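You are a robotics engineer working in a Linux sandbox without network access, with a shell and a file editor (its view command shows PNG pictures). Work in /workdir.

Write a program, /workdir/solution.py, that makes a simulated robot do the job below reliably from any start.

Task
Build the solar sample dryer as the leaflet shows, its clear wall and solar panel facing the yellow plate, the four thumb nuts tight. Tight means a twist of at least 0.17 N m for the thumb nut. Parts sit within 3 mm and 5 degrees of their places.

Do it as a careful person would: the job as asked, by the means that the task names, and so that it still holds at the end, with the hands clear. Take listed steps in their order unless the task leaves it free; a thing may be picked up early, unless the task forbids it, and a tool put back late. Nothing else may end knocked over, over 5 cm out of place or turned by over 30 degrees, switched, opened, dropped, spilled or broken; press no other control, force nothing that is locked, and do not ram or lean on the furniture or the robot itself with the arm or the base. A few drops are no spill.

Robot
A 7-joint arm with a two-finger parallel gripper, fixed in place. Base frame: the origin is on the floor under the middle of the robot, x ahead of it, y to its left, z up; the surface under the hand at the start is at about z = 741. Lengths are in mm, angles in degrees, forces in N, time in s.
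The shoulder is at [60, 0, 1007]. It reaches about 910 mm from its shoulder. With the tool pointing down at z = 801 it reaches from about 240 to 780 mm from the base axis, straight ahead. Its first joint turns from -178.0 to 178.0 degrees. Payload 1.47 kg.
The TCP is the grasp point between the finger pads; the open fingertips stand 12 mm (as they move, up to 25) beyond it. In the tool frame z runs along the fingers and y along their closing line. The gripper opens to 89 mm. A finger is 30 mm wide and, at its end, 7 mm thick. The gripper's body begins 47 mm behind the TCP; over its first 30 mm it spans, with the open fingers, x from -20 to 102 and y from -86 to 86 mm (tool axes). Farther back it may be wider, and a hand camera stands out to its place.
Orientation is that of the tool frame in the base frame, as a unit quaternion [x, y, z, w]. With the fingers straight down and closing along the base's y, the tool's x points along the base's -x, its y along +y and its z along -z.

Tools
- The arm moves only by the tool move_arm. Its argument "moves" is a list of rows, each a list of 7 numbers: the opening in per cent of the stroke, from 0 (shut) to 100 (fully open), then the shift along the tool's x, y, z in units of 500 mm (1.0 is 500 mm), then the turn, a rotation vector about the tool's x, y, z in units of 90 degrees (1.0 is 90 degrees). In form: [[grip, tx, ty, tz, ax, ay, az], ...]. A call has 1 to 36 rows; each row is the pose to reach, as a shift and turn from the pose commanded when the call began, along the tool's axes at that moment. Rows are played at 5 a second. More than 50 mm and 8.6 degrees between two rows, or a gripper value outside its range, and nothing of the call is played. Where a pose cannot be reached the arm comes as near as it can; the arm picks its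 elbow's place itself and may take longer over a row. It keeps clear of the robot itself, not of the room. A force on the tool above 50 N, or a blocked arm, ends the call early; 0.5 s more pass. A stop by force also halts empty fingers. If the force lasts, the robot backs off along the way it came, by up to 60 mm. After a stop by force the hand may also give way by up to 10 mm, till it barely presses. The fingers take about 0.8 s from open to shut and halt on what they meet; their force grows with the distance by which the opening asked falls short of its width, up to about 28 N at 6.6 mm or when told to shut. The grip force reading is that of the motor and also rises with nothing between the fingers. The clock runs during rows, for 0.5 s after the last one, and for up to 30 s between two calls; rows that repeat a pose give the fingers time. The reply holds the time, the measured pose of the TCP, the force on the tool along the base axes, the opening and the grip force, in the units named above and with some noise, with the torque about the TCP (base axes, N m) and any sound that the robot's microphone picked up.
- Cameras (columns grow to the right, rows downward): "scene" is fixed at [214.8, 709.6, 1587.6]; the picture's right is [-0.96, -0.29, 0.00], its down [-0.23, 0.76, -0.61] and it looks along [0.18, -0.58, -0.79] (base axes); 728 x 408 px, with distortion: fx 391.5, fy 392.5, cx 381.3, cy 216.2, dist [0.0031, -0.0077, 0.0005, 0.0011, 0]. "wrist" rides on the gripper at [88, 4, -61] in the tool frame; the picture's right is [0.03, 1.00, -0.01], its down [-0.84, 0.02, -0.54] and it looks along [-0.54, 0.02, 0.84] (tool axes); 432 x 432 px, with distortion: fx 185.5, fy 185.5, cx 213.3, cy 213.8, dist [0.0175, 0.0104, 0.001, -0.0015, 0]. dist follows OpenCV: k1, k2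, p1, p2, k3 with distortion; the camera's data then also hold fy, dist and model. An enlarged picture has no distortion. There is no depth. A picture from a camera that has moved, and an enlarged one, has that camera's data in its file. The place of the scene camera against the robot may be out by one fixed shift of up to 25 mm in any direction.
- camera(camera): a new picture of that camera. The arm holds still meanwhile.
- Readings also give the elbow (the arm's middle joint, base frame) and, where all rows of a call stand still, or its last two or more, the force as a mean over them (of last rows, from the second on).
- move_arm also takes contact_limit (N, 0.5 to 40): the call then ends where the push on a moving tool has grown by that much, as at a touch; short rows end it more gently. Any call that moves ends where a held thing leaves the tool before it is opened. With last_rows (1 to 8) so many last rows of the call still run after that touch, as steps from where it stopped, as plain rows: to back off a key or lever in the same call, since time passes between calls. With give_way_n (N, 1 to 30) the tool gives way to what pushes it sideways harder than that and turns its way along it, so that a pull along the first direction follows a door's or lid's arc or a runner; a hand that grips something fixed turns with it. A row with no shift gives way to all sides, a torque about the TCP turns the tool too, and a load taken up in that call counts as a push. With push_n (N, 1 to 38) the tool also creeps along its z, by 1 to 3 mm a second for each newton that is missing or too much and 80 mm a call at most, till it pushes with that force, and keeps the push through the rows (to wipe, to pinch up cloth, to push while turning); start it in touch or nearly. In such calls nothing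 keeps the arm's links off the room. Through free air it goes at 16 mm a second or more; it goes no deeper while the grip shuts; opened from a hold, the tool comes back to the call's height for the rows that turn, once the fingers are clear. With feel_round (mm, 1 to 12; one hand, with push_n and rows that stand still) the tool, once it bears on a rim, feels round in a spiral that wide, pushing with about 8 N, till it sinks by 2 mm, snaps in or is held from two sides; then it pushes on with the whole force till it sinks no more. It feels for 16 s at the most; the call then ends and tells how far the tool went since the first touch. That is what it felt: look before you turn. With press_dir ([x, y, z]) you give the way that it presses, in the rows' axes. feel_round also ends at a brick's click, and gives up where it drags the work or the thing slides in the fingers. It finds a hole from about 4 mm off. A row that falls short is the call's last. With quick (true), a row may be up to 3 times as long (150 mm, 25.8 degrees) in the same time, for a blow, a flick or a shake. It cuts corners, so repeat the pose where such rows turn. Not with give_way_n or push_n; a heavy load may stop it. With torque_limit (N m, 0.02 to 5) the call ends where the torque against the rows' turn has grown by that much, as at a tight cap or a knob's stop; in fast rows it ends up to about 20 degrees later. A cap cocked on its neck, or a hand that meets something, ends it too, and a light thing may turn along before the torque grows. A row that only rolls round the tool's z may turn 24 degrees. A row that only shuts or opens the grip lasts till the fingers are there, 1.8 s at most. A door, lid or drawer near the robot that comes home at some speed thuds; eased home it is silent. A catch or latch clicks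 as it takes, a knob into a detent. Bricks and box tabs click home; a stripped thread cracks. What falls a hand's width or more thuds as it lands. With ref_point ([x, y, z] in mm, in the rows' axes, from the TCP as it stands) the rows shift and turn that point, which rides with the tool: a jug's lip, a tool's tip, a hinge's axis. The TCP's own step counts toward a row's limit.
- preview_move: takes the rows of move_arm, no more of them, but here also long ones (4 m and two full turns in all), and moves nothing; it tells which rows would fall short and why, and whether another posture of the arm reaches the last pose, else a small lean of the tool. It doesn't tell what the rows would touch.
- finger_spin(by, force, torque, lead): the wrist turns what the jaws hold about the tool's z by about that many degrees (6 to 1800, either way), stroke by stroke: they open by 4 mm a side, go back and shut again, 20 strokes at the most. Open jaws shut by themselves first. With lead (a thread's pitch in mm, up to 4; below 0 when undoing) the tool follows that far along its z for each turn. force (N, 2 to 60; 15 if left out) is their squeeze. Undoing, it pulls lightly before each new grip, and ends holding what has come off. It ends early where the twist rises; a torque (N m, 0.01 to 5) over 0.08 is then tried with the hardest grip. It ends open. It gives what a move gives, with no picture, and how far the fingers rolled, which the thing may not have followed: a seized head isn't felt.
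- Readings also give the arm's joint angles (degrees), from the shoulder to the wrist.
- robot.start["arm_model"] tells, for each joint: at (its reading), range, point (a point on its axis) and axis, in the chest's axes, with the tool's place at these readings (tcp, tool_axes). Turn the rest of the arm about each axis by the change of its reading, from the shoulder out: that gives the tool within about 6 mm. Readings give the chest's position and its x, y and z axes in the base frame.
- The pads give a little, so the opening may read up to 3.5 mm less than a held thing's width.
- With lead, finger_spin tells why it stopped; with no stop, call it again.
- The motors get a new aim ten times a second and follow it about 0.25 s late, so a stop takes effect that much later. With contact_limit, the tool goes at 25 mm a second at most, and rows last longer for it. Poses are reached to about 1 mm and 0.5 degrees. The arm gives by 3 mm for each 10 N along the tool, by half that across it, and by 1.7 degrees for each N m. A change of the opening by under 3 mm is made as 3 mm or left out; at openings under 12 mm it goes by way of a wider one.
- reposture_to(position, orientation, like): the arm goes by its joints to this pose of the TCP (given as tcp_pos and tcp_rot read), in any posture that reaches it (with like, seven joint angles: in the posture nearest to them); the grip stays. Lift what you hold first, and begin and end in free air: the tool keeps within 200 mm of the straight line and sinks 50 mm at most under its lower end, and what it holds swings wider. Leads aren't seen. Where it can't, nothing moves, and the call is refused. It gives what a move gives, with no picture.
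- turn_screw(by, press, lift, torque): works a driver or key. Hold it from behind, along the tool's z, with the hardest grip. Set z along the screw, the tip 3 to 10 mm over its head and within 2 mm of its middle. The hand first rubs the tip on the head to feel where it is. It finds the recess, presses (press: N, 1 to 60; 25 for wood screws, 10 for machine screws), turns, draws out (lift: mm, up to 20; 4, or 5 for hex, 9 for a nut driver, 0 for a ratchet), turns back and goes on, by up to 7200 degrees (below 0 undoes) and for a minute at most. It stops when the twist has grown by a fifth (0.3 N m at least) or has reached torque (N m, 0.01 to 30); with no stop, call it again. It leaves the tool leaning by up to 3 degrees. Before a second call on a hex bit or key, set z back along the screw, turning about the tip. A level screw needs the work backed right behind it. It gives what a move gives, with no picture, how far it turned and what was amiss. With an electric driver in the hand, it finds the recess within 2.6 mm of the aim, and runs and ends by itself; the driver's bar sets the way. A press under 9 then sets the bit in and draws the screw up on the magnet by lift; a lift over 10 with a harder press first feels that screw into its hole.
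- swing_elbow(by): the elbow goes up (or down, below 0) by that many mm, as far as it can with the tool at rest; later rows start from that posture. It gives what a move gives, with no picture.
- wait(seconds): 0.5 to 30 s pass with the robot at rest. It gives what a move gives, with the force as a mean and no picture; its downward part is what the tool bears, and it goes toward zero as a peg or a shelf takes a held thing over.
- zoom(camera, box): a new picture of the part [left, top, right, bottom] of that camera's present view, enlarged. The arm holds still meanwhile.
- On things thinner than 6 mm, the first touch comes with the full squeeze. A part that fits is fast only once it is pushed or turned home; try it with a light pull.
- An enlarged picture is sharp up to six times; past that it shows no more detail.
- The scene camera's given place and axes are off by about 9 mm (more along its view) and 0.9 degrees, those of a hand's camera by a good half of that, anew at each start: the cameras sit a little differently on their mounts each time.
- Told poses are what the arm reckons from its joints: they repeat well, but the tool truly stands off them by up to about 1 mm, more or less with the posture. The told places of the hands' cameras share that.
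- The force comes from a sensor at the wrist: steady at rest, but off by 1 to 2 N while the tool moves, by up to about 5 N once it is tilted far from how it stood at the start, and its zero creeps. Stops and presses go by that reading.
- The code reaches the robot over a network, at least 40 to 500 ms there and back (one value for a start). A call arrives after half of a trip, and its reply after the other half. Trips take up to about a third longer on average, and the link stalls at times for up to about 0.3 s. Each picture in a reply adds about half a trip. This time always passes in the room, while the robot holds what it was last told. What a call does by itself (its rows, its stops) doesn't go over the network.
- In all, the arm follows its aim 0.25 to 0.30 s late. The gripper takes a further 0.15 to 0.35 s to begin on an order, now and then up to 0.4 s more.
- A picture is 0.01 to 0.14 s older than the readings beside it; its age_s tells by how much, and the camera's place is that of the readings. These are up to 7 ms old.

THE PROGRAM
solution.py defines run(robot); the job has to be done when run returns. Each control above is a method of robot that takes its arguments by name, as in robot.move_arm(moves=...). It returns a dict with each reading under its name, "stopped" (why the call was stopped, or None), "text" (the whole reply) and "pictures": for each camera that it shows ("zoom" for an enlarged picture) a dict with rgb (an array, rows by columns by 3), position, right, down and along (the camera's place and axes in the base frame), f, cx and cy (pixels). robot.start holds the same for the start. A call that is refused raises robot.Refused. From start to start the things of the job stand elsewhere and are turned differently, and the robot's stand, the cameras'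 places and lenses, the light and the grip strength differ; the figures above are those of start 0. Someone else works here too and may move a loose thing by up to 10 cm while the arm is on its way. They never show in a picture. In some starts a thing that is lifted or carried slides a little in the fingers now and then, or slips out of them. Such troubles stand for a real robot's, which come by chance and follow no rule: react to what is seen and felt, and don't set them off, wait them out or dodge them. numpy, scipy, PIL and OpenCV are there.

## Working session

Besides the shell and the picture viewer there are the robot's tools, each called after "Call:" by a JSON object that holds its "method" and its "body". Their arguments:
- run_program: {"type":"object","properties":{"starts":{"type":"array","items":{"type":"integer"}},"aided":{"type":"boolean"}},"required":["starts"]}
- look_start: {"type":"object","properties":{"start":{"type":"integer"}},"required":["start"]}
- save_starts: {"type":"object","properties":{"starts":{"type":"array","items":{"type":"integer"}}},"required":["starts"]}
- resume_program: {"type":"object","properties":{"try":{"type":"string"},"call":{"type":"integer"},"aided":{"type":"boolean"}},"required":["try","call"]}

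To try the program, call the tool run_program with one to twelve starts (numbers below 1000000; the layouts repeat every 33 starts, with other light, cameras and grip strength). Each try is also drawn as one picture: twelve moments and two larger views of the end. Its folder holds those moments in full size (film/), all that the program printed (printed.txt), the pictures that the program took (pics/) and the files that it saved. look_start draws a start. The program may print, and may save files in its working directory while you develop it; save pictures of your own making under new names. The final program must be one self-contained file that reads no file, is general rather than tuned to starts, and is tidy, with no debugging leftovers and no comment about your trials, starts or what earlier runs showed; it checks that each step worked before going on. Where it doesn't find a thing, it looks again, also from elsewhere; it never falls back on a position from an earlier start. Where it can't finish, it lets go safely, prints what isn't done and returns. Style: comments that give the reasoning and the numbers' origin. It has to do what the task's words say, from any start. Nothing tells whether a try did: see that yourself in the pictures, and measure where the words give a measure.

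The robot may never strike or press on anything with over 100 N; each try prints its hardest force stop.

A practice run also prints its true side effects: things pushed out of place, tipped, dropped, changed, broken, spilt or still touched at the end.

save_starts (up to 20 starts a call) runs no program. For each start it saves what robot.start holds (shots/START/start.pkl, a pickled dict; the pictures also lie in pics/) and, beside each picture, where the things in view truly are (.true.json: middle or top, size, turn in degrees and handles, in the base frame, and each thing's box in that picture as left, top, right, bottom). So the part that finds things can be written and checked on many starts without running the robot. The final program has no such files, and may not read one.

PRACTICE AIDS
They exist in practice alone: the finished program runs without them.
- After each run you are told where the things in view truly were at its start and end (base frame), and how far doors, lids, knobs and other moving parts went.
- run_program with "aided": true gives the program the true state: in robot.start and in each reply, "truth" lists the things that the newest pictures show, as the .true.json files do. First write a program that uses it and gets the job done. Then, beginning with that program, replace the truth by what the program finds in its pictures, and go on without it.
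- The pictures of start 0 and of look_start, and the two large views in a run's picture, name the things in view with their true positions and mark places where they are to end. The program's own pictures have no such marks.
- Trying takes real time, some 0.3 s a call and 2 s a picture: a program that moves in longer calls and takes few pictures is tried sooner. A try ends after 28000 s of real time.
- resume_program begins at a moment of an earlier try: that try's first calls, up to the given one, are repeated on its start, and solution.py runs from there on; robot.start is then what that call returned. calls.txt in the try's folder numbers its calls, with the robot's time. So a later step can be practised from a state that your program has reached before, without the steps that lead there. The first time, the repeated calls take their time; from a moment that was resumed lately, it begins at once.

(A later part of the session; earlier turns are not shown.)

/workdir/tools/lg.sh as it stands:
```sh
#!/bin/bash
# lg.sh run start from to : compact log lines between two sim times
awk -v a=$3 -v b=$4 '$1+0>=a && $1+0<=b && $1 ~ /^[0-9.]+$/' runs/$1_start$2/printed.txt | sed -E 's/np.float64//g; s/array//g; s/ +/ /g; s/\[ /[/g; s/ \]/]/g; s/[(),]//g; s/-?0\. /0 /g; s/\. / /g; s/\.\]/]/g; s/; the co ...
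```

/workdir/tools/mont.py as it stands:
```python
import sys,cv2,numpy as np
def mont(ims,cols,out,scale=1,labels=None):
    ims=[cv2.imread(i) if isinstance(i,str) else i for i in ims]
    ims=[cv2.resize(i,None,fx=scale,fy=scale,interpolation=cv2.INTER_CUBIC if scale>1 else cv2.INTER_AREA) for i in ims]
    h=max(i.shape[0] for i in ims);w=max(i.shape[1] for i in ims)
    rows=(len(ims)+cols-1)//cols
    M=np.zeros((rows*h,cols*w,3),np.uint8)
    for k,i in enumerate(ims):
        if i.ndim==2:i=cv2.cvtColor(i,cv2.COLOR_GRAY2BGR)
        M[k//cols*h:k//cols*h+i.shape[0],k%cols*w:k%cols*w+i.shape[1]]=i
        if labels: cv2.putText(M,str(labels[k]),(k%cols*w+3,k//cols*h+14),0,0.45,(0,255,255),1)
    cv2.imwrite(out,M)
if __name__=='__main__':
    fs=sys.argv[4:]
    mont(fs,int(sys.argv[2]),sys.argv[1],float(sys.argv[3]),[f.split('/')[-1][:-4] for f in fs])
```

Call:
{"method": "run_program", "body": {"starts": [0,4,7,8,10,11], "aided": true}}

```text
start 0: the program ran to its end; ended at 1544 s after 567 calls; force stops 0; side effects: none; picture: runs/018_start0/film.png
truly, at the start (base frame, mm): dryer base middle [445.0, -73.0, 804.0], turned -90.0 degrees; grooved post middle [285.0, -177.0, 787.0], turned 171.0 degrees; grooved post middle [433.0, -547.0, 787.0], turned 27.0 degrees; grooved post middle [508.0, -237.0, 787.0], turned 141.0 degrees; grooved post middle [293.0, -122.0, 787.0], turned -175.0 degrees; louvred wall middle [505.0, 177.0, 788.0], turned -95.0 degrees; louvred wall middle [539.0, 174.0, 788.0], turned -95.0 degrees; clear wall middle [574.0, 171.0, 788.0], turned -95.0 degrees; black wall middle [609.0, 168.0, 788.0], turned -95.0 degrees; drying screen middle [366.0, 176.0, 760.0], turned -103.0 degrees; drying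 screen middle [455.0, 451.0, 760.0], turned -126.0 degrees; dryer roof middle [340.0, -344.0, 754.0], turned 179.0 degrees; dryer fan middle [600.0, -71.0, 755.0], turned -162.0 degrees; square mast middle [389.0, -485.0, 783.0], turned -95.0 degrees; solar panel middle [517.0, -453.0, 763.0], turned -174.0 degrees; thumb nut middle [457.0, 137.0, 748.0], turned 68.0 degrees
truly, at the end (base frame, mm): dryer base middle [445.0, -73.0, 804.0], turned -89.0 degrees; grooved post middle [381.0, 8.0, 804.0], turned 180.0 degrees; grooved post middle [382.0, -156.0, 804.0], turned 90.0 degrees; grooved post middle [506.0, 10.0, 804.0], turned -87.0 degrees; louvred wall middle [444.0, 9.0, 805.0], turned -180.0 degrees; clear wall middle [382.0, -74.0, 805.0], turned 91.0 degrees; drying screen middle [444.0, -73.0, 818.0], turned 90.0 degrees; dryer roof middle [445.0, -74.0, 862.0], turned -89.0 degrees; dryer fan middle [446.0, -74.0, 869.0], turned -179.0 degrees; square mast middle [503.0, -73.0, 892.0], turned 1.0 degrees; solar panel middle [502.0, -73.0, 932.0], turned -89.0 degrees; thumb nut middle [506.0, 10.0, 862.0], turned 179.0 degrees; thumb nut middle [383.0, -156.0, 862.0], turned 84.0 degrees; thumb nut middle [381.0, 9.0, 862.0], turned 11.0 degrees; thumb nut middle [508.0, -154.0, 862.0], turned 155.0 degrees; leaflet middle [778.0, -209.0, 870.0], turned -96.0 degrees

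start 4: the program ran to its end; ended at 1664 s after 619 calls; force stops 0; side effects: none; picture: runs/018_start4/film.png
truly, at the start (base frame, mm): dryer base middle [390.0, 460.0, 809.0], turned 33.0 degrees; grooved post middle [738.0, 195.0, 793.0], turned -38.0 degrees; grooved post middle [735.0, -10.0, 793.0], turned -17.0 degrees; grooved post middle [231.0, 251.0, 793.0], turned 62.0 degrees; grooved post middle [578.0, 9.0, 793.0], turned 136.0 degrees; louvred wall middle [212.0, 540.0, 794.0], turned -44.0 degrees; louvred wall middle [235.0, 564.0, 794.0], turned -44.0 degrees; clear wall middle [259.0, 588.0, 794.0], turned -44.0 degrees; black wall middle [282.0, 612.0, 794.0], turned -44.0 degrees; drying screen middle [147.0, 424.0, 767.0], turned -52.0 degrees; drying screen middle [-81.0, 611.0, 767.0], turned 107.0 degrees; dryer roof middle [473.0, 126.0, 761.0], turned -36.0 degrees; dryer fan middle [555.0, 314.0, 762.0], turned 151.0 degrees; square mast middle [661.0, 56.0, 790.0], turned -26.0 degrees; solar panel middle [700.0, 287.0, 770.0], turned 35.0 degrees; thumb nut middle [210.0, 474.0, 756.0], turned 114.0 degrees
truly, at the end (base frame, mm): dryer base middle [390.0, 460.0, 809.0], turned 33.0 degrees; grooved post middle [290.0, 468.0, 809.0], turned -55.0 degrees; grooved post middle [489.0, 452.0, 809.0], turned 33.0 degrees; grooved post middle [356.0, 366.0, 809.0], turned 123.0 degrees; louvred wall middle [324.0, 416.0, 811.0], turned -57.0 degrees; clear wall middle [423.0, 409.0, 811.0], turned -147.0 degrees; drying screen middle [389.0, 460.0, 787.0], turned -147.0 degrees; drying screen middle [389.0, 459.0, 823.0], turned 33.0 degrees; dryer roof middle [390.0, 461.0, 866.0], turned 33.0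 degrees; dryer fan middle [390.0, 461.0, 872.0], turned 123.0 degrees; square mast middle [359.0, 508.0, 894.0], turned 33.0 degrees; solar panel middle [359.0, 507.0, 933.0], turned 33.0 degrees; thumb nut middle [423.0, 554.0, 866.0], turned 53.0 degrees; thumb nut middle [290.0, 468.0, 866.0], turned -14.0 degrees; thumb nut middle [356.0, 366.0, 866.0], turned -79.0 degrees; thumb nut middle [489.0, 452.0, 866.0], turned -32.0 degrees

start 7: the program ran to its end; ended at 765 s after 442 calls; force stops 0; side effects: none; picture: runs/018_start7/film.png
truly, at the start (base frame, mm): dryer base middle [551.0, 398.0, 806.0], turned -116.0 degrees; grooved post middle [428.0, 185.0, 790.0], turned 53.0 degrees; grooved post middle [693.0, -10.0, 790.0], turned -128.0 degrees; grooved post middle [709.0, 285.0, 790.0], turned 57.0 degrees; grooved post middle [871.0, 11.0, 790.0], turned 32.0 degrees; louvred wall middle [316.0, 569.0, 790.0], turned -44.0 degrees; louvred wall middle [340.0, 594.0, 790.0], turned -44.0 degrees; clear wall middle [363.0, 618.0, 790.0], turned -44.0 degrees; black wall middle [387.0, 642.0, 790.0], turned -44.0 degrees; drying screen middle [213.0, 494.0, 763.0], turned 106.0 degrees; drying screen middle [186.0, 717.0, 763.0], turned 80.0 degrees; dryer roof middle [594.0, 126.0, 757.0], turned -59.0 degrees; dryer fan middle [734.0, 183.0, 758.0], turned 151.0 degrees; square mast middle [755.0, 60.0, 786.0], turned -44.0 degrees; solar panel middle [880.0, 199.0, 766.0], turned -116.0 degrees; thumb nut middle [396.0, 425.0, 752.0], turned -113.0 degrees
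truly, at the end (base frame, mm): dryer base middle [551.0, 398.0, 806.0], turned -116.0 degrees; grooved post middle [641.0, 443.0, 806.0], turned 156.0 degrees; grooved post middle [530.0, 497.0, 806.0], turned -26.0 degrees; grooved post middle [571.0, 298.0, 806.0], turned 62.0 degrees; grooved post middle [460.0, 353.0, 806.0], turned -25.0 degrees; louvred wall middle [515.0, 326.0, 807.0], turned 154.0 degrees; louvred wall middle [585.0, 471.0, 807.0], turned 154.0 degrees; clear wall middle [361.0, 616.0, 790.0], turned -44.0 degrees; black wall middle [606.0, 370.0, 807.0], turned -116.0 degrees; drying screen middle [551.0, 398.0, 784.0], turned 64.0 degrees; drying screen middle [550.0, 398.0, 820.0], turned 64.0 degrees; dryer roof middle [594.0, 126.0, 757.0], turned -59.0 degrees; dryer fan middle [734.0, 183.0, 758.0], turned 151.0 degrees; square mast middle [755.0, 60.0, 786.0], turned -44.0 degrees; solar panel middle [880.0, 199.0, 766.0], turned -116.0 degrees; thumb nut middle [396.0, 425.0, 752.0], turned -113.0 degrees

start 8: the program ran to its end; ended at 2592 s after 912 calls; force stops 0; side effects: none; picture: runs/018_start8/film.png
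truly, at the start (base frame, mm): dryer base middle [505.0, 309.0, 808.0], turned -42.0 degrees; grooved post middle [648.0, 341.0, 791.0], turned -28.0 degrees; grooved post middle [432.0, 145.0, 791.0], turned -11.0 degrees; grooved post middle [632.0, 174.0, 791.0], turned -81.0 degrees; grooved post middle [749.0, 24.0, 791.0], turned 170.0 degrees; louvred wall middle [384.0, 520.0, 792.0], turned -57.0 degrees; louvred wall middle [414.0, 540.0, 792.0], turned -57.0 degrees; clear wall middle [444.0, 559.0, 792.0], turned -57.0 degrees; black wall middle [475.0, 578.0, 792.0], turned -57.0 degrees; drying screen middle [295.0, 412.0, 763.0], turned -67.0 degrees; drying screen middle [285.0, 689.0, 763.0], turned -105.0 degrees; dryer roof middle [563.0, 15.0, 757.0], turned -48.0 degrees; dryer fan middle [713.0, 155.0, 758.0], turned -158.0 degrees; square mast middle [699.0, -74.0, 787.0], turned -57.0 degrees; solar panel middle [831.0, -43.0, 763.0], turned -64.0 degrees; thumb nut middle [316.0, 217.0, 751.0], turned -178.0 degrees
truly, at the end (base frame, mm): dryer base middle [505.0, 309.0, 808.0], turned -42.0 degrees; grooved post middle [399.0, 317.0, 808.0], turned -42.0 degrees; grooved post middle [524.0, 204.0, 808.0], turned -131.0 degrees; louvred wall middle [567.0, 251.0, 810.0], turned -132.0 degrees; clear wall middle [461.0, 260.0, 810.0], turned 138.0 degrees; drying screen middle [505.0, 308.0, 785.0], turned 138.0 degrees; drying screen middle [505.0, 308.0, 823.0], turned 138.0 degrees; solar panel middle [831.0, -43.0, 763.0], turned -64.0 degrees

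start 10: the program ran to its end; ended at 1886 s after 641 calls; force stops 0; side effects: none; picture: runs/018_start10/film.png
truly, at the start (base frame, mm): dryer base middle [528.0, -204.0, 791.0], turned 173.0 degrees; grooved post middle [354.0, -190.0, 775.0], turned -61.0 degrees; grooved post middle [575.0, -344.0, 775.0], turned 84.0 degrees; grooved post middle [678.0, -376.0, 775.0], turned -86.0 degrees; grooved post middle [308.0, -297.0, 775.0], turned 99.0 degrees; louvred wall middle [510.0, 92.0, 776.0], turned -90.0 degrees; louvred wall middle [543.0, 92.0, 776.0], turned -90.0 degrees; clear wall middle [610.0, 92.0, 776.0], turned -90.0 degrees; black wall middle [576.0, 92.0, 776.0], turned -90.0 degrees; drying screen middle [331.0, 69.0, 749.0], turned 98.0 degrees; drying screen middle [383.0, 324.0, 749.0], turned 23.0 degrees; dryer roof middle [406.0, -404.0, 743.0], turned 68.0 degrees; dryer fan middle [573.0, -496.0, 744.0], turned 117.0 degrees; square mast middle [453.0, -578.0, 772.0], turned -90.0 degrees; solar panel middle [390.0, -640.0, 752.0], turned 9.0 degrees; thumb nut middle [320.0, -153.0, 738.0], turned 90.0 degrees
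truly, at the end (base frame, mm): dryer base middle [527.0, -204.0, 791.0], turned 172.0 degrees; grooved post middle [441.0, -253.0, 791.0], turned -7.0 degrees; grooved post middle [613.0, -155.0, 791.0], turned -97.0 degrees; grooved post middle [457.0, -134.0, 791.0], turned 173.0 degrees; louvred wall middle [449.0, -193.0, 793.0], turned 82.0 degrees; clear wall middle [535.0, -144.0, 793.0], turned 172.0 degrees; drying screen middle [527.0, -205.0, 769.0], turned -8.0 degrees; drying screen middle [527.0, -204.0, 805.0], turned -8.0 degrees; dryer roof middle [526.0, -205.0, 847.0], turned 172.0 degrees; dryer fan middle [526.0, -205.0, 854.0], turned 171.0 degrees; square mast middle [519.0, -260.0, 876.0], turned -8.0 degrees; solar panel middle [519.0, -258.0, 915.0], turned 172.0 degrees; thumb nut middle [441.0, -253.0, 847.0], turned -114.0 degrees; thumb nut middle [597.0, -274.0, 847.0], turned 99.0 degrees; thumb nut middle [457.0, -134.0, 847.0], turned -95.0 degrees; thumb nut middle [613.0, -155.0, 847.0], turned -155.0 degrees

start 11: the program ran to its end; ended at 1689 s after 649 calls; force stops 0; side effects: none; picture: runs/018_start11/film.png
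truly, at the start (base frame, mm): dryer base middle [398.0, 334.0, 798.0], turned -41.0 degrees; grooved post middle [640.0, 383.0, 781.0], turned -150.0 degrees; grooved post middle [501.0, 439.0, 781.0], turned 30.0 degrees; grooved post middle [689.0, 212.0, 781.0], turned -103.0 degrees; grooved post middle [495.0, 206.0, 781.0], turned -64.0 degrees; louvred wall middle [218.0, 523.0, 782.0], turned -38.0 degrees; louvred wall middle [241.0, 552.0, 782.0], turned -38.0 degrees; clear wall middle [263.0, 580.0, 782.0], turned -38.0 degrees; black wall middle [285.0, 608.0, 782.0], turned -38.0 degrees; drying screen middle [117.0, 454.0, 753.0], turned -71.0 degrees; drying screen middle [-3.0, 613.0, 753.0], turned -121.0 degrees; dryer roof middle [563.0, 111.0, 747.0], turned -137.0 degrees; dryer fan middle [571.0, 296.0, 748.0], turned 5.0 degrees; square mast middle [710.0, 65.0, 777.0], turned -38.0 degrees; solar panel middle [857.0, 124.0, 756.0], turned 54.0 degrees; thumb nut middle [320.0, 213.0, 741.0], turned -128.0 degrees
truly, at the end (base frame, mm): dryer base middle [398.0, 334.0, 798.0], turned -41.0 degrees; grooved post middle [292.0, 341.0, 798.0], turned -131.0 degrees; grooved post middle [504.0, 327.0, 798.0], turned 46.0 degrees; grooved post middle [419.0, 230.0, 798.0], turned -42.0 degrees; louvred wall middle [462.0, 278.0, 800.0], turned -131.0 degrees; clear wall middle [356.0, 286.0, 800.0], turned 139.0 degrees; drying screen middle [398.0, 334.0, 812.0], turned 139.0 degrees; dryer roof middle [398.0, 335.0, 858.0], turned -41.0 degrees; dryer fan middle [398.0, 335.0, 865.0], turned 49.0 degrees; square mast middle [437.0, 380.0, 889.0], turned 49.0 degrees; solar panel middle [436.0, 379.0, 931.0], turned -41.0 degrees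; thumb nut middle [504.0, 327.0, 858.0], turned 12.0 degrees; thumb nut middle [377.0, 439.0, 858.0], turned 56.0 degrees; thumb nut middle [292.0, 342.0, 858.0], turned -108.0 degrees; thumb nut middle [419.0, 229.0, 858.0], turned -85.0 degrees; leaflet middle [516.0, 655.0, 866.0], turned -29.0 degrees
```

```bash
cd /workdir; cat > tools/sm.sh <<'E'
#!/bin/bash
# sm.sh RUN : troubles and endings
for d in runs/$1_start*; do echo "== $d"; grep -E "TROUBLE|SABOT|Stopped|is built|Error|Traceback|shoved" $d/printed.txt | sed -E 's/ +/ /g' | cut -c1-150; done
E
chmod +x tools/sm.sh; tools/sm.sh 018
```

```text
== runs/018_start0
The dryer is built and its four nuts are tight.
== runs/018_start10
 561.0 TROUBLE the fingers met something
1782.1 shoved panel [-1. -0.5 -0.4] None
The dryer is built and its four nuts are tight.
== runs/018_start11
 201.3 TROUBLE the post slipped out
 338.4 TROUBLE the black wall does not sit right
 547.2 TROUBLE the clear wall does not sit right
 580.3 TROUBLE the roof is not where it was seen
1582.9 TROUBLE the mast slipped out
The dryer is built and its four nuts are tight.
== runs/018_start4
 177.5 TROUBLE the post slipped out
 591.8 TROUBLE the roof slipped out
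The dryer is built and its four nuts are tight.
== runs/018_start7
 395.8 TROUBLE the louvred wall slipped out
 457.4 TROUBLE the louvred wall does not sit right
 617.9 TROUBLE the clear wall slipped out
 657.8 TROUBLE the clear wall is caught
 693.0 TROUBLE the clear wall is caught
 728.2 TROUBLE the clear wall is caught
 763.6 TROUBLE the clear wall is caught
Stopped, as DEV CAP. Not done: clear wall, roof, nut, nut, nut, nut, fan, mast, panel.
== runs/018_start8
1780.9 shoved panel [-0.8 -0.1 0.1] None
1828.5 shoved panel [-0.6 0.4 -0.2] None
1881.3 shoved panel [-0.4 0.2 0.3] None
1928.4 shoved panel [-0.7 0.2 0.5] None
1975.4 shoved panel [-0.7 0.3 0.1] None
2034.4 shoved panel [-0.7 0.6 0. ] None
2081.4 shoved panel [-0.5 0.6 0.1] None
2128.2 shoved panel [-0.5 0.5 0.3] None
2187.6 shoved panel [-0.4 0.2 0.2] None
2234.1 shoved panel [-0.4 0.1 0.2] None
2280.8 shoved panel [-0.6 0.2 0.2] None
2341.0 shoved panel [-0.3 0.4 -0.1] None
2388.5 shoved panel [-0.4 0.6 -0.1] None
2435.6 shoved panel [-0.9 0.6 0. ] None
2494.5 shoved panel [-0.3 0.1 -0.1] None
2541.8 shoved panel [-0.4 0.5 -0.2] None
2588.9 shoved panel [-0.6 0.5 0.1] None
Stopped, as DEV CAP. Not done: panel.
```

View /workdir/runs/018_start0/film.png

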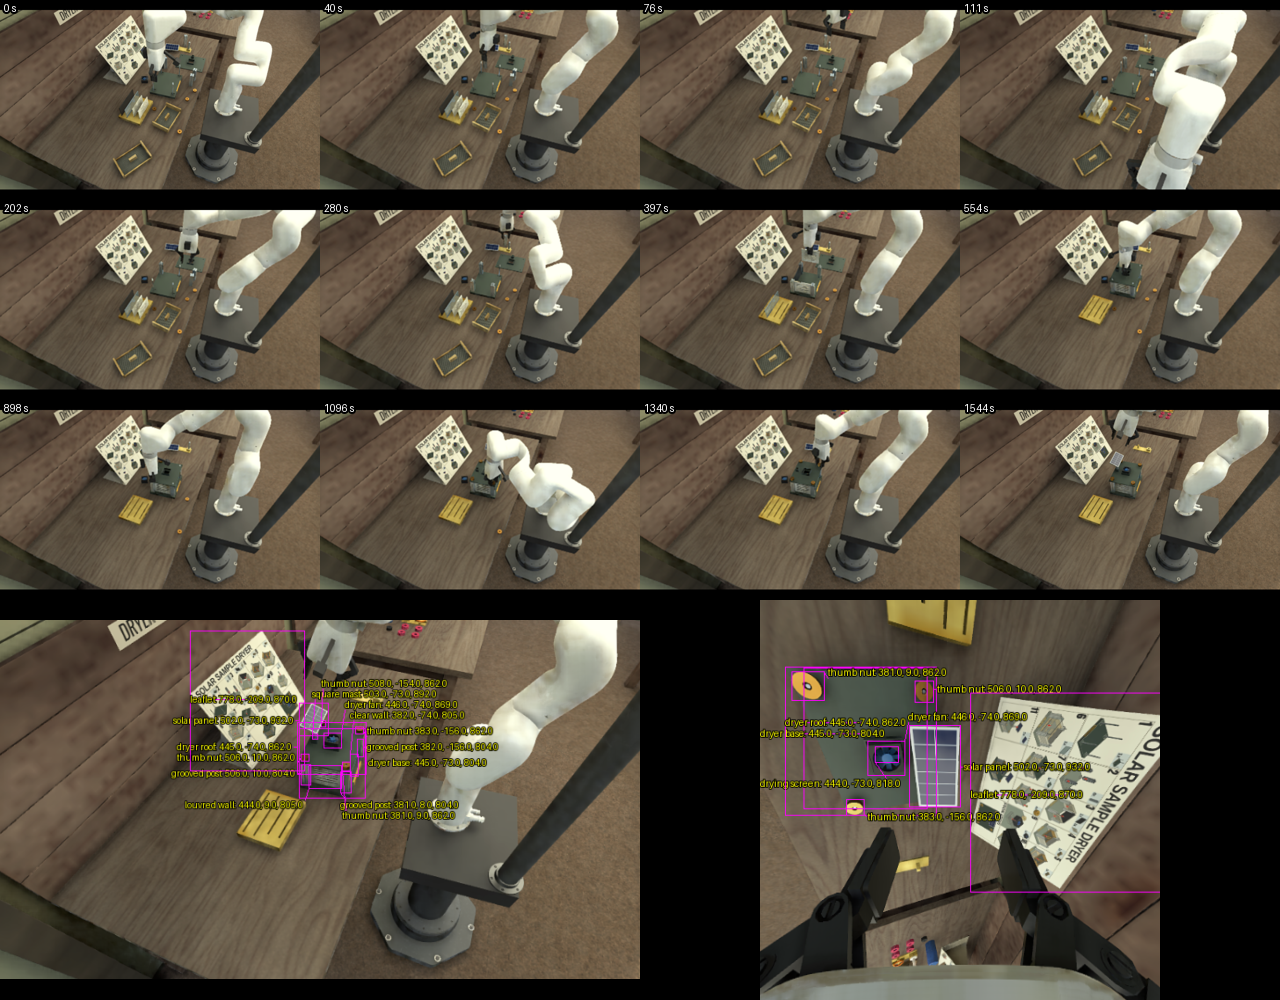

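```bash
cd /workdir && tools/lg.sh 018 8 1750 1850 170; echo; tools/lg.sh 018 7 385 500 150; echo; tools/lg.sh 018 7 605 680 150
```

```text
1757.8 host [0 0 -0.1 -0] [0.77 1.63]
1757.8 placed [0.77 1.51 0.65 97.06]
1757.8 sits mast [0.1 0.3 0.2 0.1 0 -0.2] 0.32 0.23
1757.8 STEP panel
1757.8 plan panel [1 1 0.5 [-4 748 793 -3 15 62] 7 1 0.6 [36 595 963 -6 21 80]]
1766.7 travel off [1.74 0.17] [-1.8 42 2.9 70.8 -4.1 47.4 -23] [0.26 42.14 0 70.48 -1.61 47.44 -24.34]
1766.7 look panel [-0.2 -0.2 0.2 0 -0.5 0.2] [0.71]
1769.5 look panel [0.1 -0.2 0.1 0 0 -0] [0.7 0.7]
1775.0 travel off [1.97 0.29] [-5.3 52.7 3.2 67.7 -3.6 39.6 -27.2] [-3.11 52.9 0 67.31 0.21 39.78 -29.21]
1780.9 shoved panel [-0.8 -0.1 0.1] None
1786.7 travel off [1.58 0.27] [-42.9 -2 26.5 127.3 67.1 29 -89.1] [-16.09 -1.59 0 127.1 65.88 28.26 -88.61]
1789.8 travel off [1.69 0.3] [-21.9 17.7 12.4 100.5 -6.8 30.2 4.5] [-10.55 17.55 0 100.15 0.01 30.31 -0.01]
1792.6 travel off [1.98 0.43] [-19.9 4.5 16 117.5 -3.3 26.2 2.6] [-4.06 4.61 0 117.24 0.01 26.16 -0.01]
1795.3 travel off [1.86 0.45] [-13 18.1 17.1 100.2 -10.3 30.8 7.1] [2.43 17.55 0 100.15 0.01 30.31 -0.01]
1798.6 keep 2 round
1798.6 found panel [[830 -43 763] 67 [0.61 5.97]]
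1798.6 plan panel [1 1 0.5 [-4 748 793 -3 15 61] 5 1 0.6 [36 595 963 -6 21 80]]
1814.2 travel off [2.19 0.33] [-13.1 43.3 20.2 70.9 -19.9 48.6 -15.2] [0.26 42.03 0 70.64 -1.61 47.38 -24.63]
1814.2 look panel [-0.1 -0.1 0.2 0 -0.2 0.1] [0.7]
1817.0 travel off [2.21 0.23] [-14.8 52.9 18.5 67.1 -20.5 42.5 -18.9] [-3.08 51.71 0 66.88 0.02 41.42 -29.08]
1817.0 look panel [-0.1 -0.1 0.3 0 0 -0] [0.69 0.69]
1822.5 travel off [1.98 0.2] [-14.5 54.1 18 67.4 -20.7 41 -18.8] [-3.07 52.89 0 67.31 0.01 39.79 -29.03]
1828.5 shoved panel [-0.6 0.4 -0.2] None
1834.6 travel off [1.73 0.29] [-117 10.6 104.2 129.2 52.1 19.8 -80.2] [-16.1 -1.59 0 127.1 65.88 28.26 -88.61]
1837.7 travel off [2.06 0.21] [-133.2 -41.5 105 96.2 59.3 47.4 -34.2] [-10.55 17.55 0 100.15 0.01 30.31 -0.01]
1840.4 travel off [1.97 0.46] [-107.3 -33.9 92.3 113.5 56.2 41.6 -36.2] [-4.07 4.61 0 117.24 0.01 26.16 -0.01]
1846.2 keep 3 round
1846.2 found panel [[830 -43 763] 67 [0.61 5.97]]
1846.2 reposture [-83.8 -56.4 85.6 127.8 61.5 25.1 -1.7]

 386.7 look louvred wall [0 -0.4 -2.2 -0.6 0 -0] [0.68 0.99]
 392.4 width 3.5 3.69 [0.49 0.98 0.39]
 395.8 stopped stopped in row 4: the held thing left the tool [176 108.8] [0.5 0.7 -0.4] 
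 395.8 TROUBLE the louvred wall slipped out
 409.5 keep 2 round
 409.5 found louvred wall [[339 593 792] 180 [0.74 3.87]]
 409.5 plan louvred wall [0 3 0.6 [64 654 835 19 6 -71] 33 3 1.0 [42 704 851 -19 7 68]]
 422.9 look louvred wall [-0.6 0.8 -2.5 0 -0.1 -0] [0.7]
 425.1 look louvred wall [0.1 -0.7 2.6 -0.3 0 -0] [0.67 0.93]
 431.1 width 3.5 3.69 [1.43 1.84 0.07]
 440.7 travel off [2.07 0.42] [60.4 49.2 -24.8 52.8 0 74.2 70.3] [48.3 47.33 0 52.01 -19.84 75.95 78.27]
 440.7 host [0.1 0.2 0 -0] [0.63 1.67]
 442.8 hold [-0.9 -0.1 0 -0.1 -0.3 -0.1] 0.66 0.67
 450.4 down [0.8 0.5 -0.8 0 0 -0.3] [0.7 -1.6 0.9]
 457.4 host [0 0 0.1 0] [0.6 1.53]
 457.4 placed [0.7 1.14 0.56 138.15]
 457.4 sits louvred wall [-0.5 -0.1 84.8 0.1 -177.9 1.9] 2.7 2.39
 457.4 TROUBLE the louvred wall does not sit right
 460.1 reposture [61.8 48.8 -26.2 56.6 0.6 70.7 70.6]
 476.5 keep 3 round
 476.5 reposture [145.4 21.6 -96.2 130.2 -26.2 13 61.4]
 486.6 sits louvred wall [2.1 0 84 0.2 -179.9 0.2] 2.13 0.22
 486.6 STEP louvred wall
 486.6 plan louvred wall [0 0 0.1 [66 624 832 0 0 -70] 33 0 0.1 [36 560 848 0 0 61]]
 490.9 look louvred wall [-0.9 -0.5 -0.2 -0.1 0.4 0.1] [0.78]
 493.0 look louvred wall [0.6 0.8 -0.4 0.4 -0.3 -0.2] [0.77 0.9]
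 498.8 width 3.5 3.69 [0.31 -0.05 -0.02]

 607.0 look clear wall [-0.9 -0.9 1.6 -0.1 0.3 0.1] [0.68]
 609.4 look clear wall [0.1 -0.4 -1.2 -0.5 0 0] [0.67 0.83]
 615.0 width 3.5 3.69 [0.94 0.75 0.42]
 617.9 stopped stopped in row 1: the held thing left the tool [249 71.7] [0 0.1 -0.4] 
 617.9 TROUBLE the clear wall slipped out
 631.9 keep 4 round
 631.9 found clear wall [[363 614 791] 6 [0.7  3.73]]
 631.9 plan clear wall [0 0 0.2 [64 680 831 -2 6 -72] 33 0 0.1 [44 608 849 0 0 -20]]
 644.1 look clear wall [1.1 0.4 0.2 0.5 -0.5 -0] [0.62]
 646.5 look clear wall [-0.4 -0.6 -0.9 -0.5 0.3 0.1] [0.61 0.77]
 652.3 width 3.5 3.69 [1.89 1.68 0.36]
 657.8 TROUBLE the clear wall is caught
 672.5 keep 5 round
 672.5 plan clear wall [0 0 0.2 [64 681 831 -2 6 -72] 33 0 0.1 [44 608 849 0 0 -20]]
 679.2 look clear wall [1.5 0.9 0 0.7 -0.9 -0.2] [0.68]
```

```bash
cd /workdir && tools/lg.sh 018 11 312 385 130; echo; tools/lg.sh 018 11 525 620 130; echo; tools/lg.sh 018 10 548 590 170; ls runs/018_start7 | grep -E "d0[3-9]" | tr '\n' ' '
```

```text
 312.6 width 4.1 3.89 [-0.22 0 0.48]
 322.8 host [-0.1 -0.4 -0.4 0.1] [0.63 1.82]
 324.4 hold [-0.1 -0.1 -0.7 0 -0.1 -0] 0.61 0.61
 332.1 down [-0.6 -0.7 1.1 -0.2 -0.1 0.2] [0 -0.4 0.5]
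 338.4 host [0 0 0.1 0] [0.64 1.66]
 338.4 placed [0.56 1.15 0.45 93.61]
 338.4 sits black wall [1.5 0.6 3.7 0.2 0.3 -179.8] 3.99 0.3
 338.4 TROUBLE the black wall does not sit right
 353.7 keep 3 round
 353.7 sits black wall [-0.8 0.3 1.7 -0.1 0.2 -179.8] 1.85 0.24
 353.7 STEP louvred wall
 353.7 plan louvred wall [0 0 0.2 [73 547 824 0 0 -69] 33 0 0.0 [55 477 840 0 0 6]]
 363.2 look louvred wall [-0.4 -0.2 0.5 -0.1 0.1 -0.1] [0.9]
 364.9 look louvred wall [0.1 0.2 -0.2 0.1 -0.1 -0.1] [0.9 0.75]
 370.4 width 4.1 3.89 [-0.09 -0.24 0.35]
 377.6 host [0.5 -0.1 0 0] [0.57 1.62]
 379.3 hold [0.5 0 -0.5 0 -0.3 0] 0.79 0.79

 527.8 host [0.3 0.2 0.1 -0.1] [0.65 1.75]
 529.6 hold [-12 -0.1 -1 -0.1 -0.8 -0.1] 0.32 0.64
 536.9 down [0 -0.4 2.6 -0.1 -0.3 0.3] [-0.1 -0.3 0.3]
 541.0 down [-0.5 -0.3 2.2 -0.1 -0.3 0.3] [-0.1 -0.1 0.9]
 547.2 host [0.1 0 0.1 -0] [0.63 1.51]
 547.2 placed [0.63 1.13 0.5 144.23]
 547.2 sits clear wall [1.8 0.6 3.5 0.2 0.3 -179.9] 3.89 0.26
 547.2 TROUBLE the clear wall does not sit right
 565.6 keep 4 round
 565.6 reposture [28.6 -54.2 50.3 156.7 -9.3 49.2 79.3]
 573.0 travel off [1.8 0.21] [49.4 -24.5 5.6 133 4 48.3 -3.9] [56.04 -24.35 0 133.03 0.48 48.33 -1.17]
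 573.8 sits clear wall [-1.5 0.5 1.5 -0.1 0.4 -180] 2.1 0.26
 573.8 STEP roof
 573.8 plan roof [0 26 0.1 [12 516 764 0 0 60] 14 26 0.0 [45 476 876 0 0 -4]]
 578.4 look roof [0 0 0.1 0 0 0.1] [0.65]
 580.3 look roof [0 -0.1 0 0 0 -0] [0.64 -0.02]
 580.3 TROUBLE the roof is not where it was seen
 595.5 keep 5 round
 595.5 found roof [[528 95 747] 0 [0.62 5.95]]
 595.5 plan roof [0 26 0.1 [11 478 764 0 0 59] 16 26 0.0 [45 476 876 0 0 -4]]
 620.0 look roof [-0.2 0.1 0.1 0 0 0] [0.65]

 550.0 host [0.4 0 0 -0.1] [0.62 1.52]
 550.0 placed [0.76 1.34 0.62 269.31]
 550.0 sits clear wall [-0.5 -0.1 0.3 -0.2 0 -0.1] 0.59 0.22
 550.0 STEP roof
 550.0 plan roof [0 13 0.2 [-49 532 761 0 0 62] 25 13 0.0 [-24 510 865 0 0 -16]]
 556.3 look roof [0.6 -0.2 0 0 0 -0] [0.68]
 558.4 look roof [0.1 -0.1 0 0 0 -0] [0.66 0.65]
 561.0 TROUBLE the fingers met something
 576.9 keep 2 round
 576.9 plan roof [0 13 0.2 [-49 532 761 0 0 62] 25 13 0.0 [-24 510 865 0 0 -16]]
 584.8 look roof [0.7 0 -0.2 0 0 0] [0.67]
 587.0 look roof [0.1 0 -0.1 0 0 -0] [0.67 0.66]
d030_round.jpg d031_pick_louvred_wall.jpg d032_over_louvred_wall.jpg d033_over_louvred_wall.jpg d034_sits_louvred_wall.jpg d035_sits_louvred_wall.jpg d036_round.jpg d037_round.jpg d038_pick_louvred_wall.jpg d039_over_louvred_wall.jpg d040_over_louvred_wall.jpg d041_sits_louvred_wall.jpg d042_sits_louvred_wall.jpg d043_pick_screen.jpg d044_over_screen.jpg d045_over_screen.jpg d046_sits_screen.jpg d047_sits_screen.jpg d048_pick_screen.jpg d049_over_screen.jpg d050_over_screen.jpg d051_sits_screen.jpg d052_sits_screen.jpg d053_pick_clear_wall.jpg d054_round.jpg d055_round.jpg d056_pick_clear_wall.jpg d057_round.jpg d058_round.jpg d059_pick_clear_wall.jpg d060_round.jpg d061_round.jpg d062_pick_clear_wall.jpg d063_round.jpg d064_round.jpg d065_pick_clear_wall.jpg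 
```

```bash
cd /workdir && ls runs/018_start11 | grep -E "wall" | tr '\n' ' '; ls runs/018_start8 | grep panel | head -2;  python tools/mont.py v/a.jpg 3 0.62 runs/018_start7/d034* runs/018_start7/d056* $(ls runs/018_start11/*sits_black* | head -1)  $(ls runs/018_start11/*sits_clear* | head -1) $(ls runs/018_start11/*over_clear* | head -1) $(ls runs/018_start8/*pick_panel* | head -1); python tools/mont.py v/b.jpg 2 0.62 runs/018_start7/d035* $(ls runs/018_start11/*sits_black* | tail -1)  $(ls runs/018_start11/*sits_clear* | tail -1) $(ls runs/018_start11/*over_clear* | tail -1)
```

```text
d021_pick_black_wall.jpg d022_over_black_wall.jpg d023_over_black_wall.jpg d024_sits_black_wall.jpg d025_sits_black_wall.jpg d028_pick_louvred_wall.jpg d029_over_louvred_wall.jpg d030_over_louvred_wall.jpg d031_sits_louvred_wall.jpg d032_sits_louvred_wall.jpg d033_pick_louvred_wall.jpg d034_over_louvred_wall.jpg d035_over_louvred_wall.jpg d036_sits_louvred_wall.jpg d037_sits_louvred_wall.jpg d048_pick_clear_wall.jpg d049_over_clear_wall.jpg d050_over_clear_wall.jpg d051_sits_clear_wall.jpg d052_sits_clear_wall.jpg d112_pick_panel.jpg
d115_pick_panel.jpg
```

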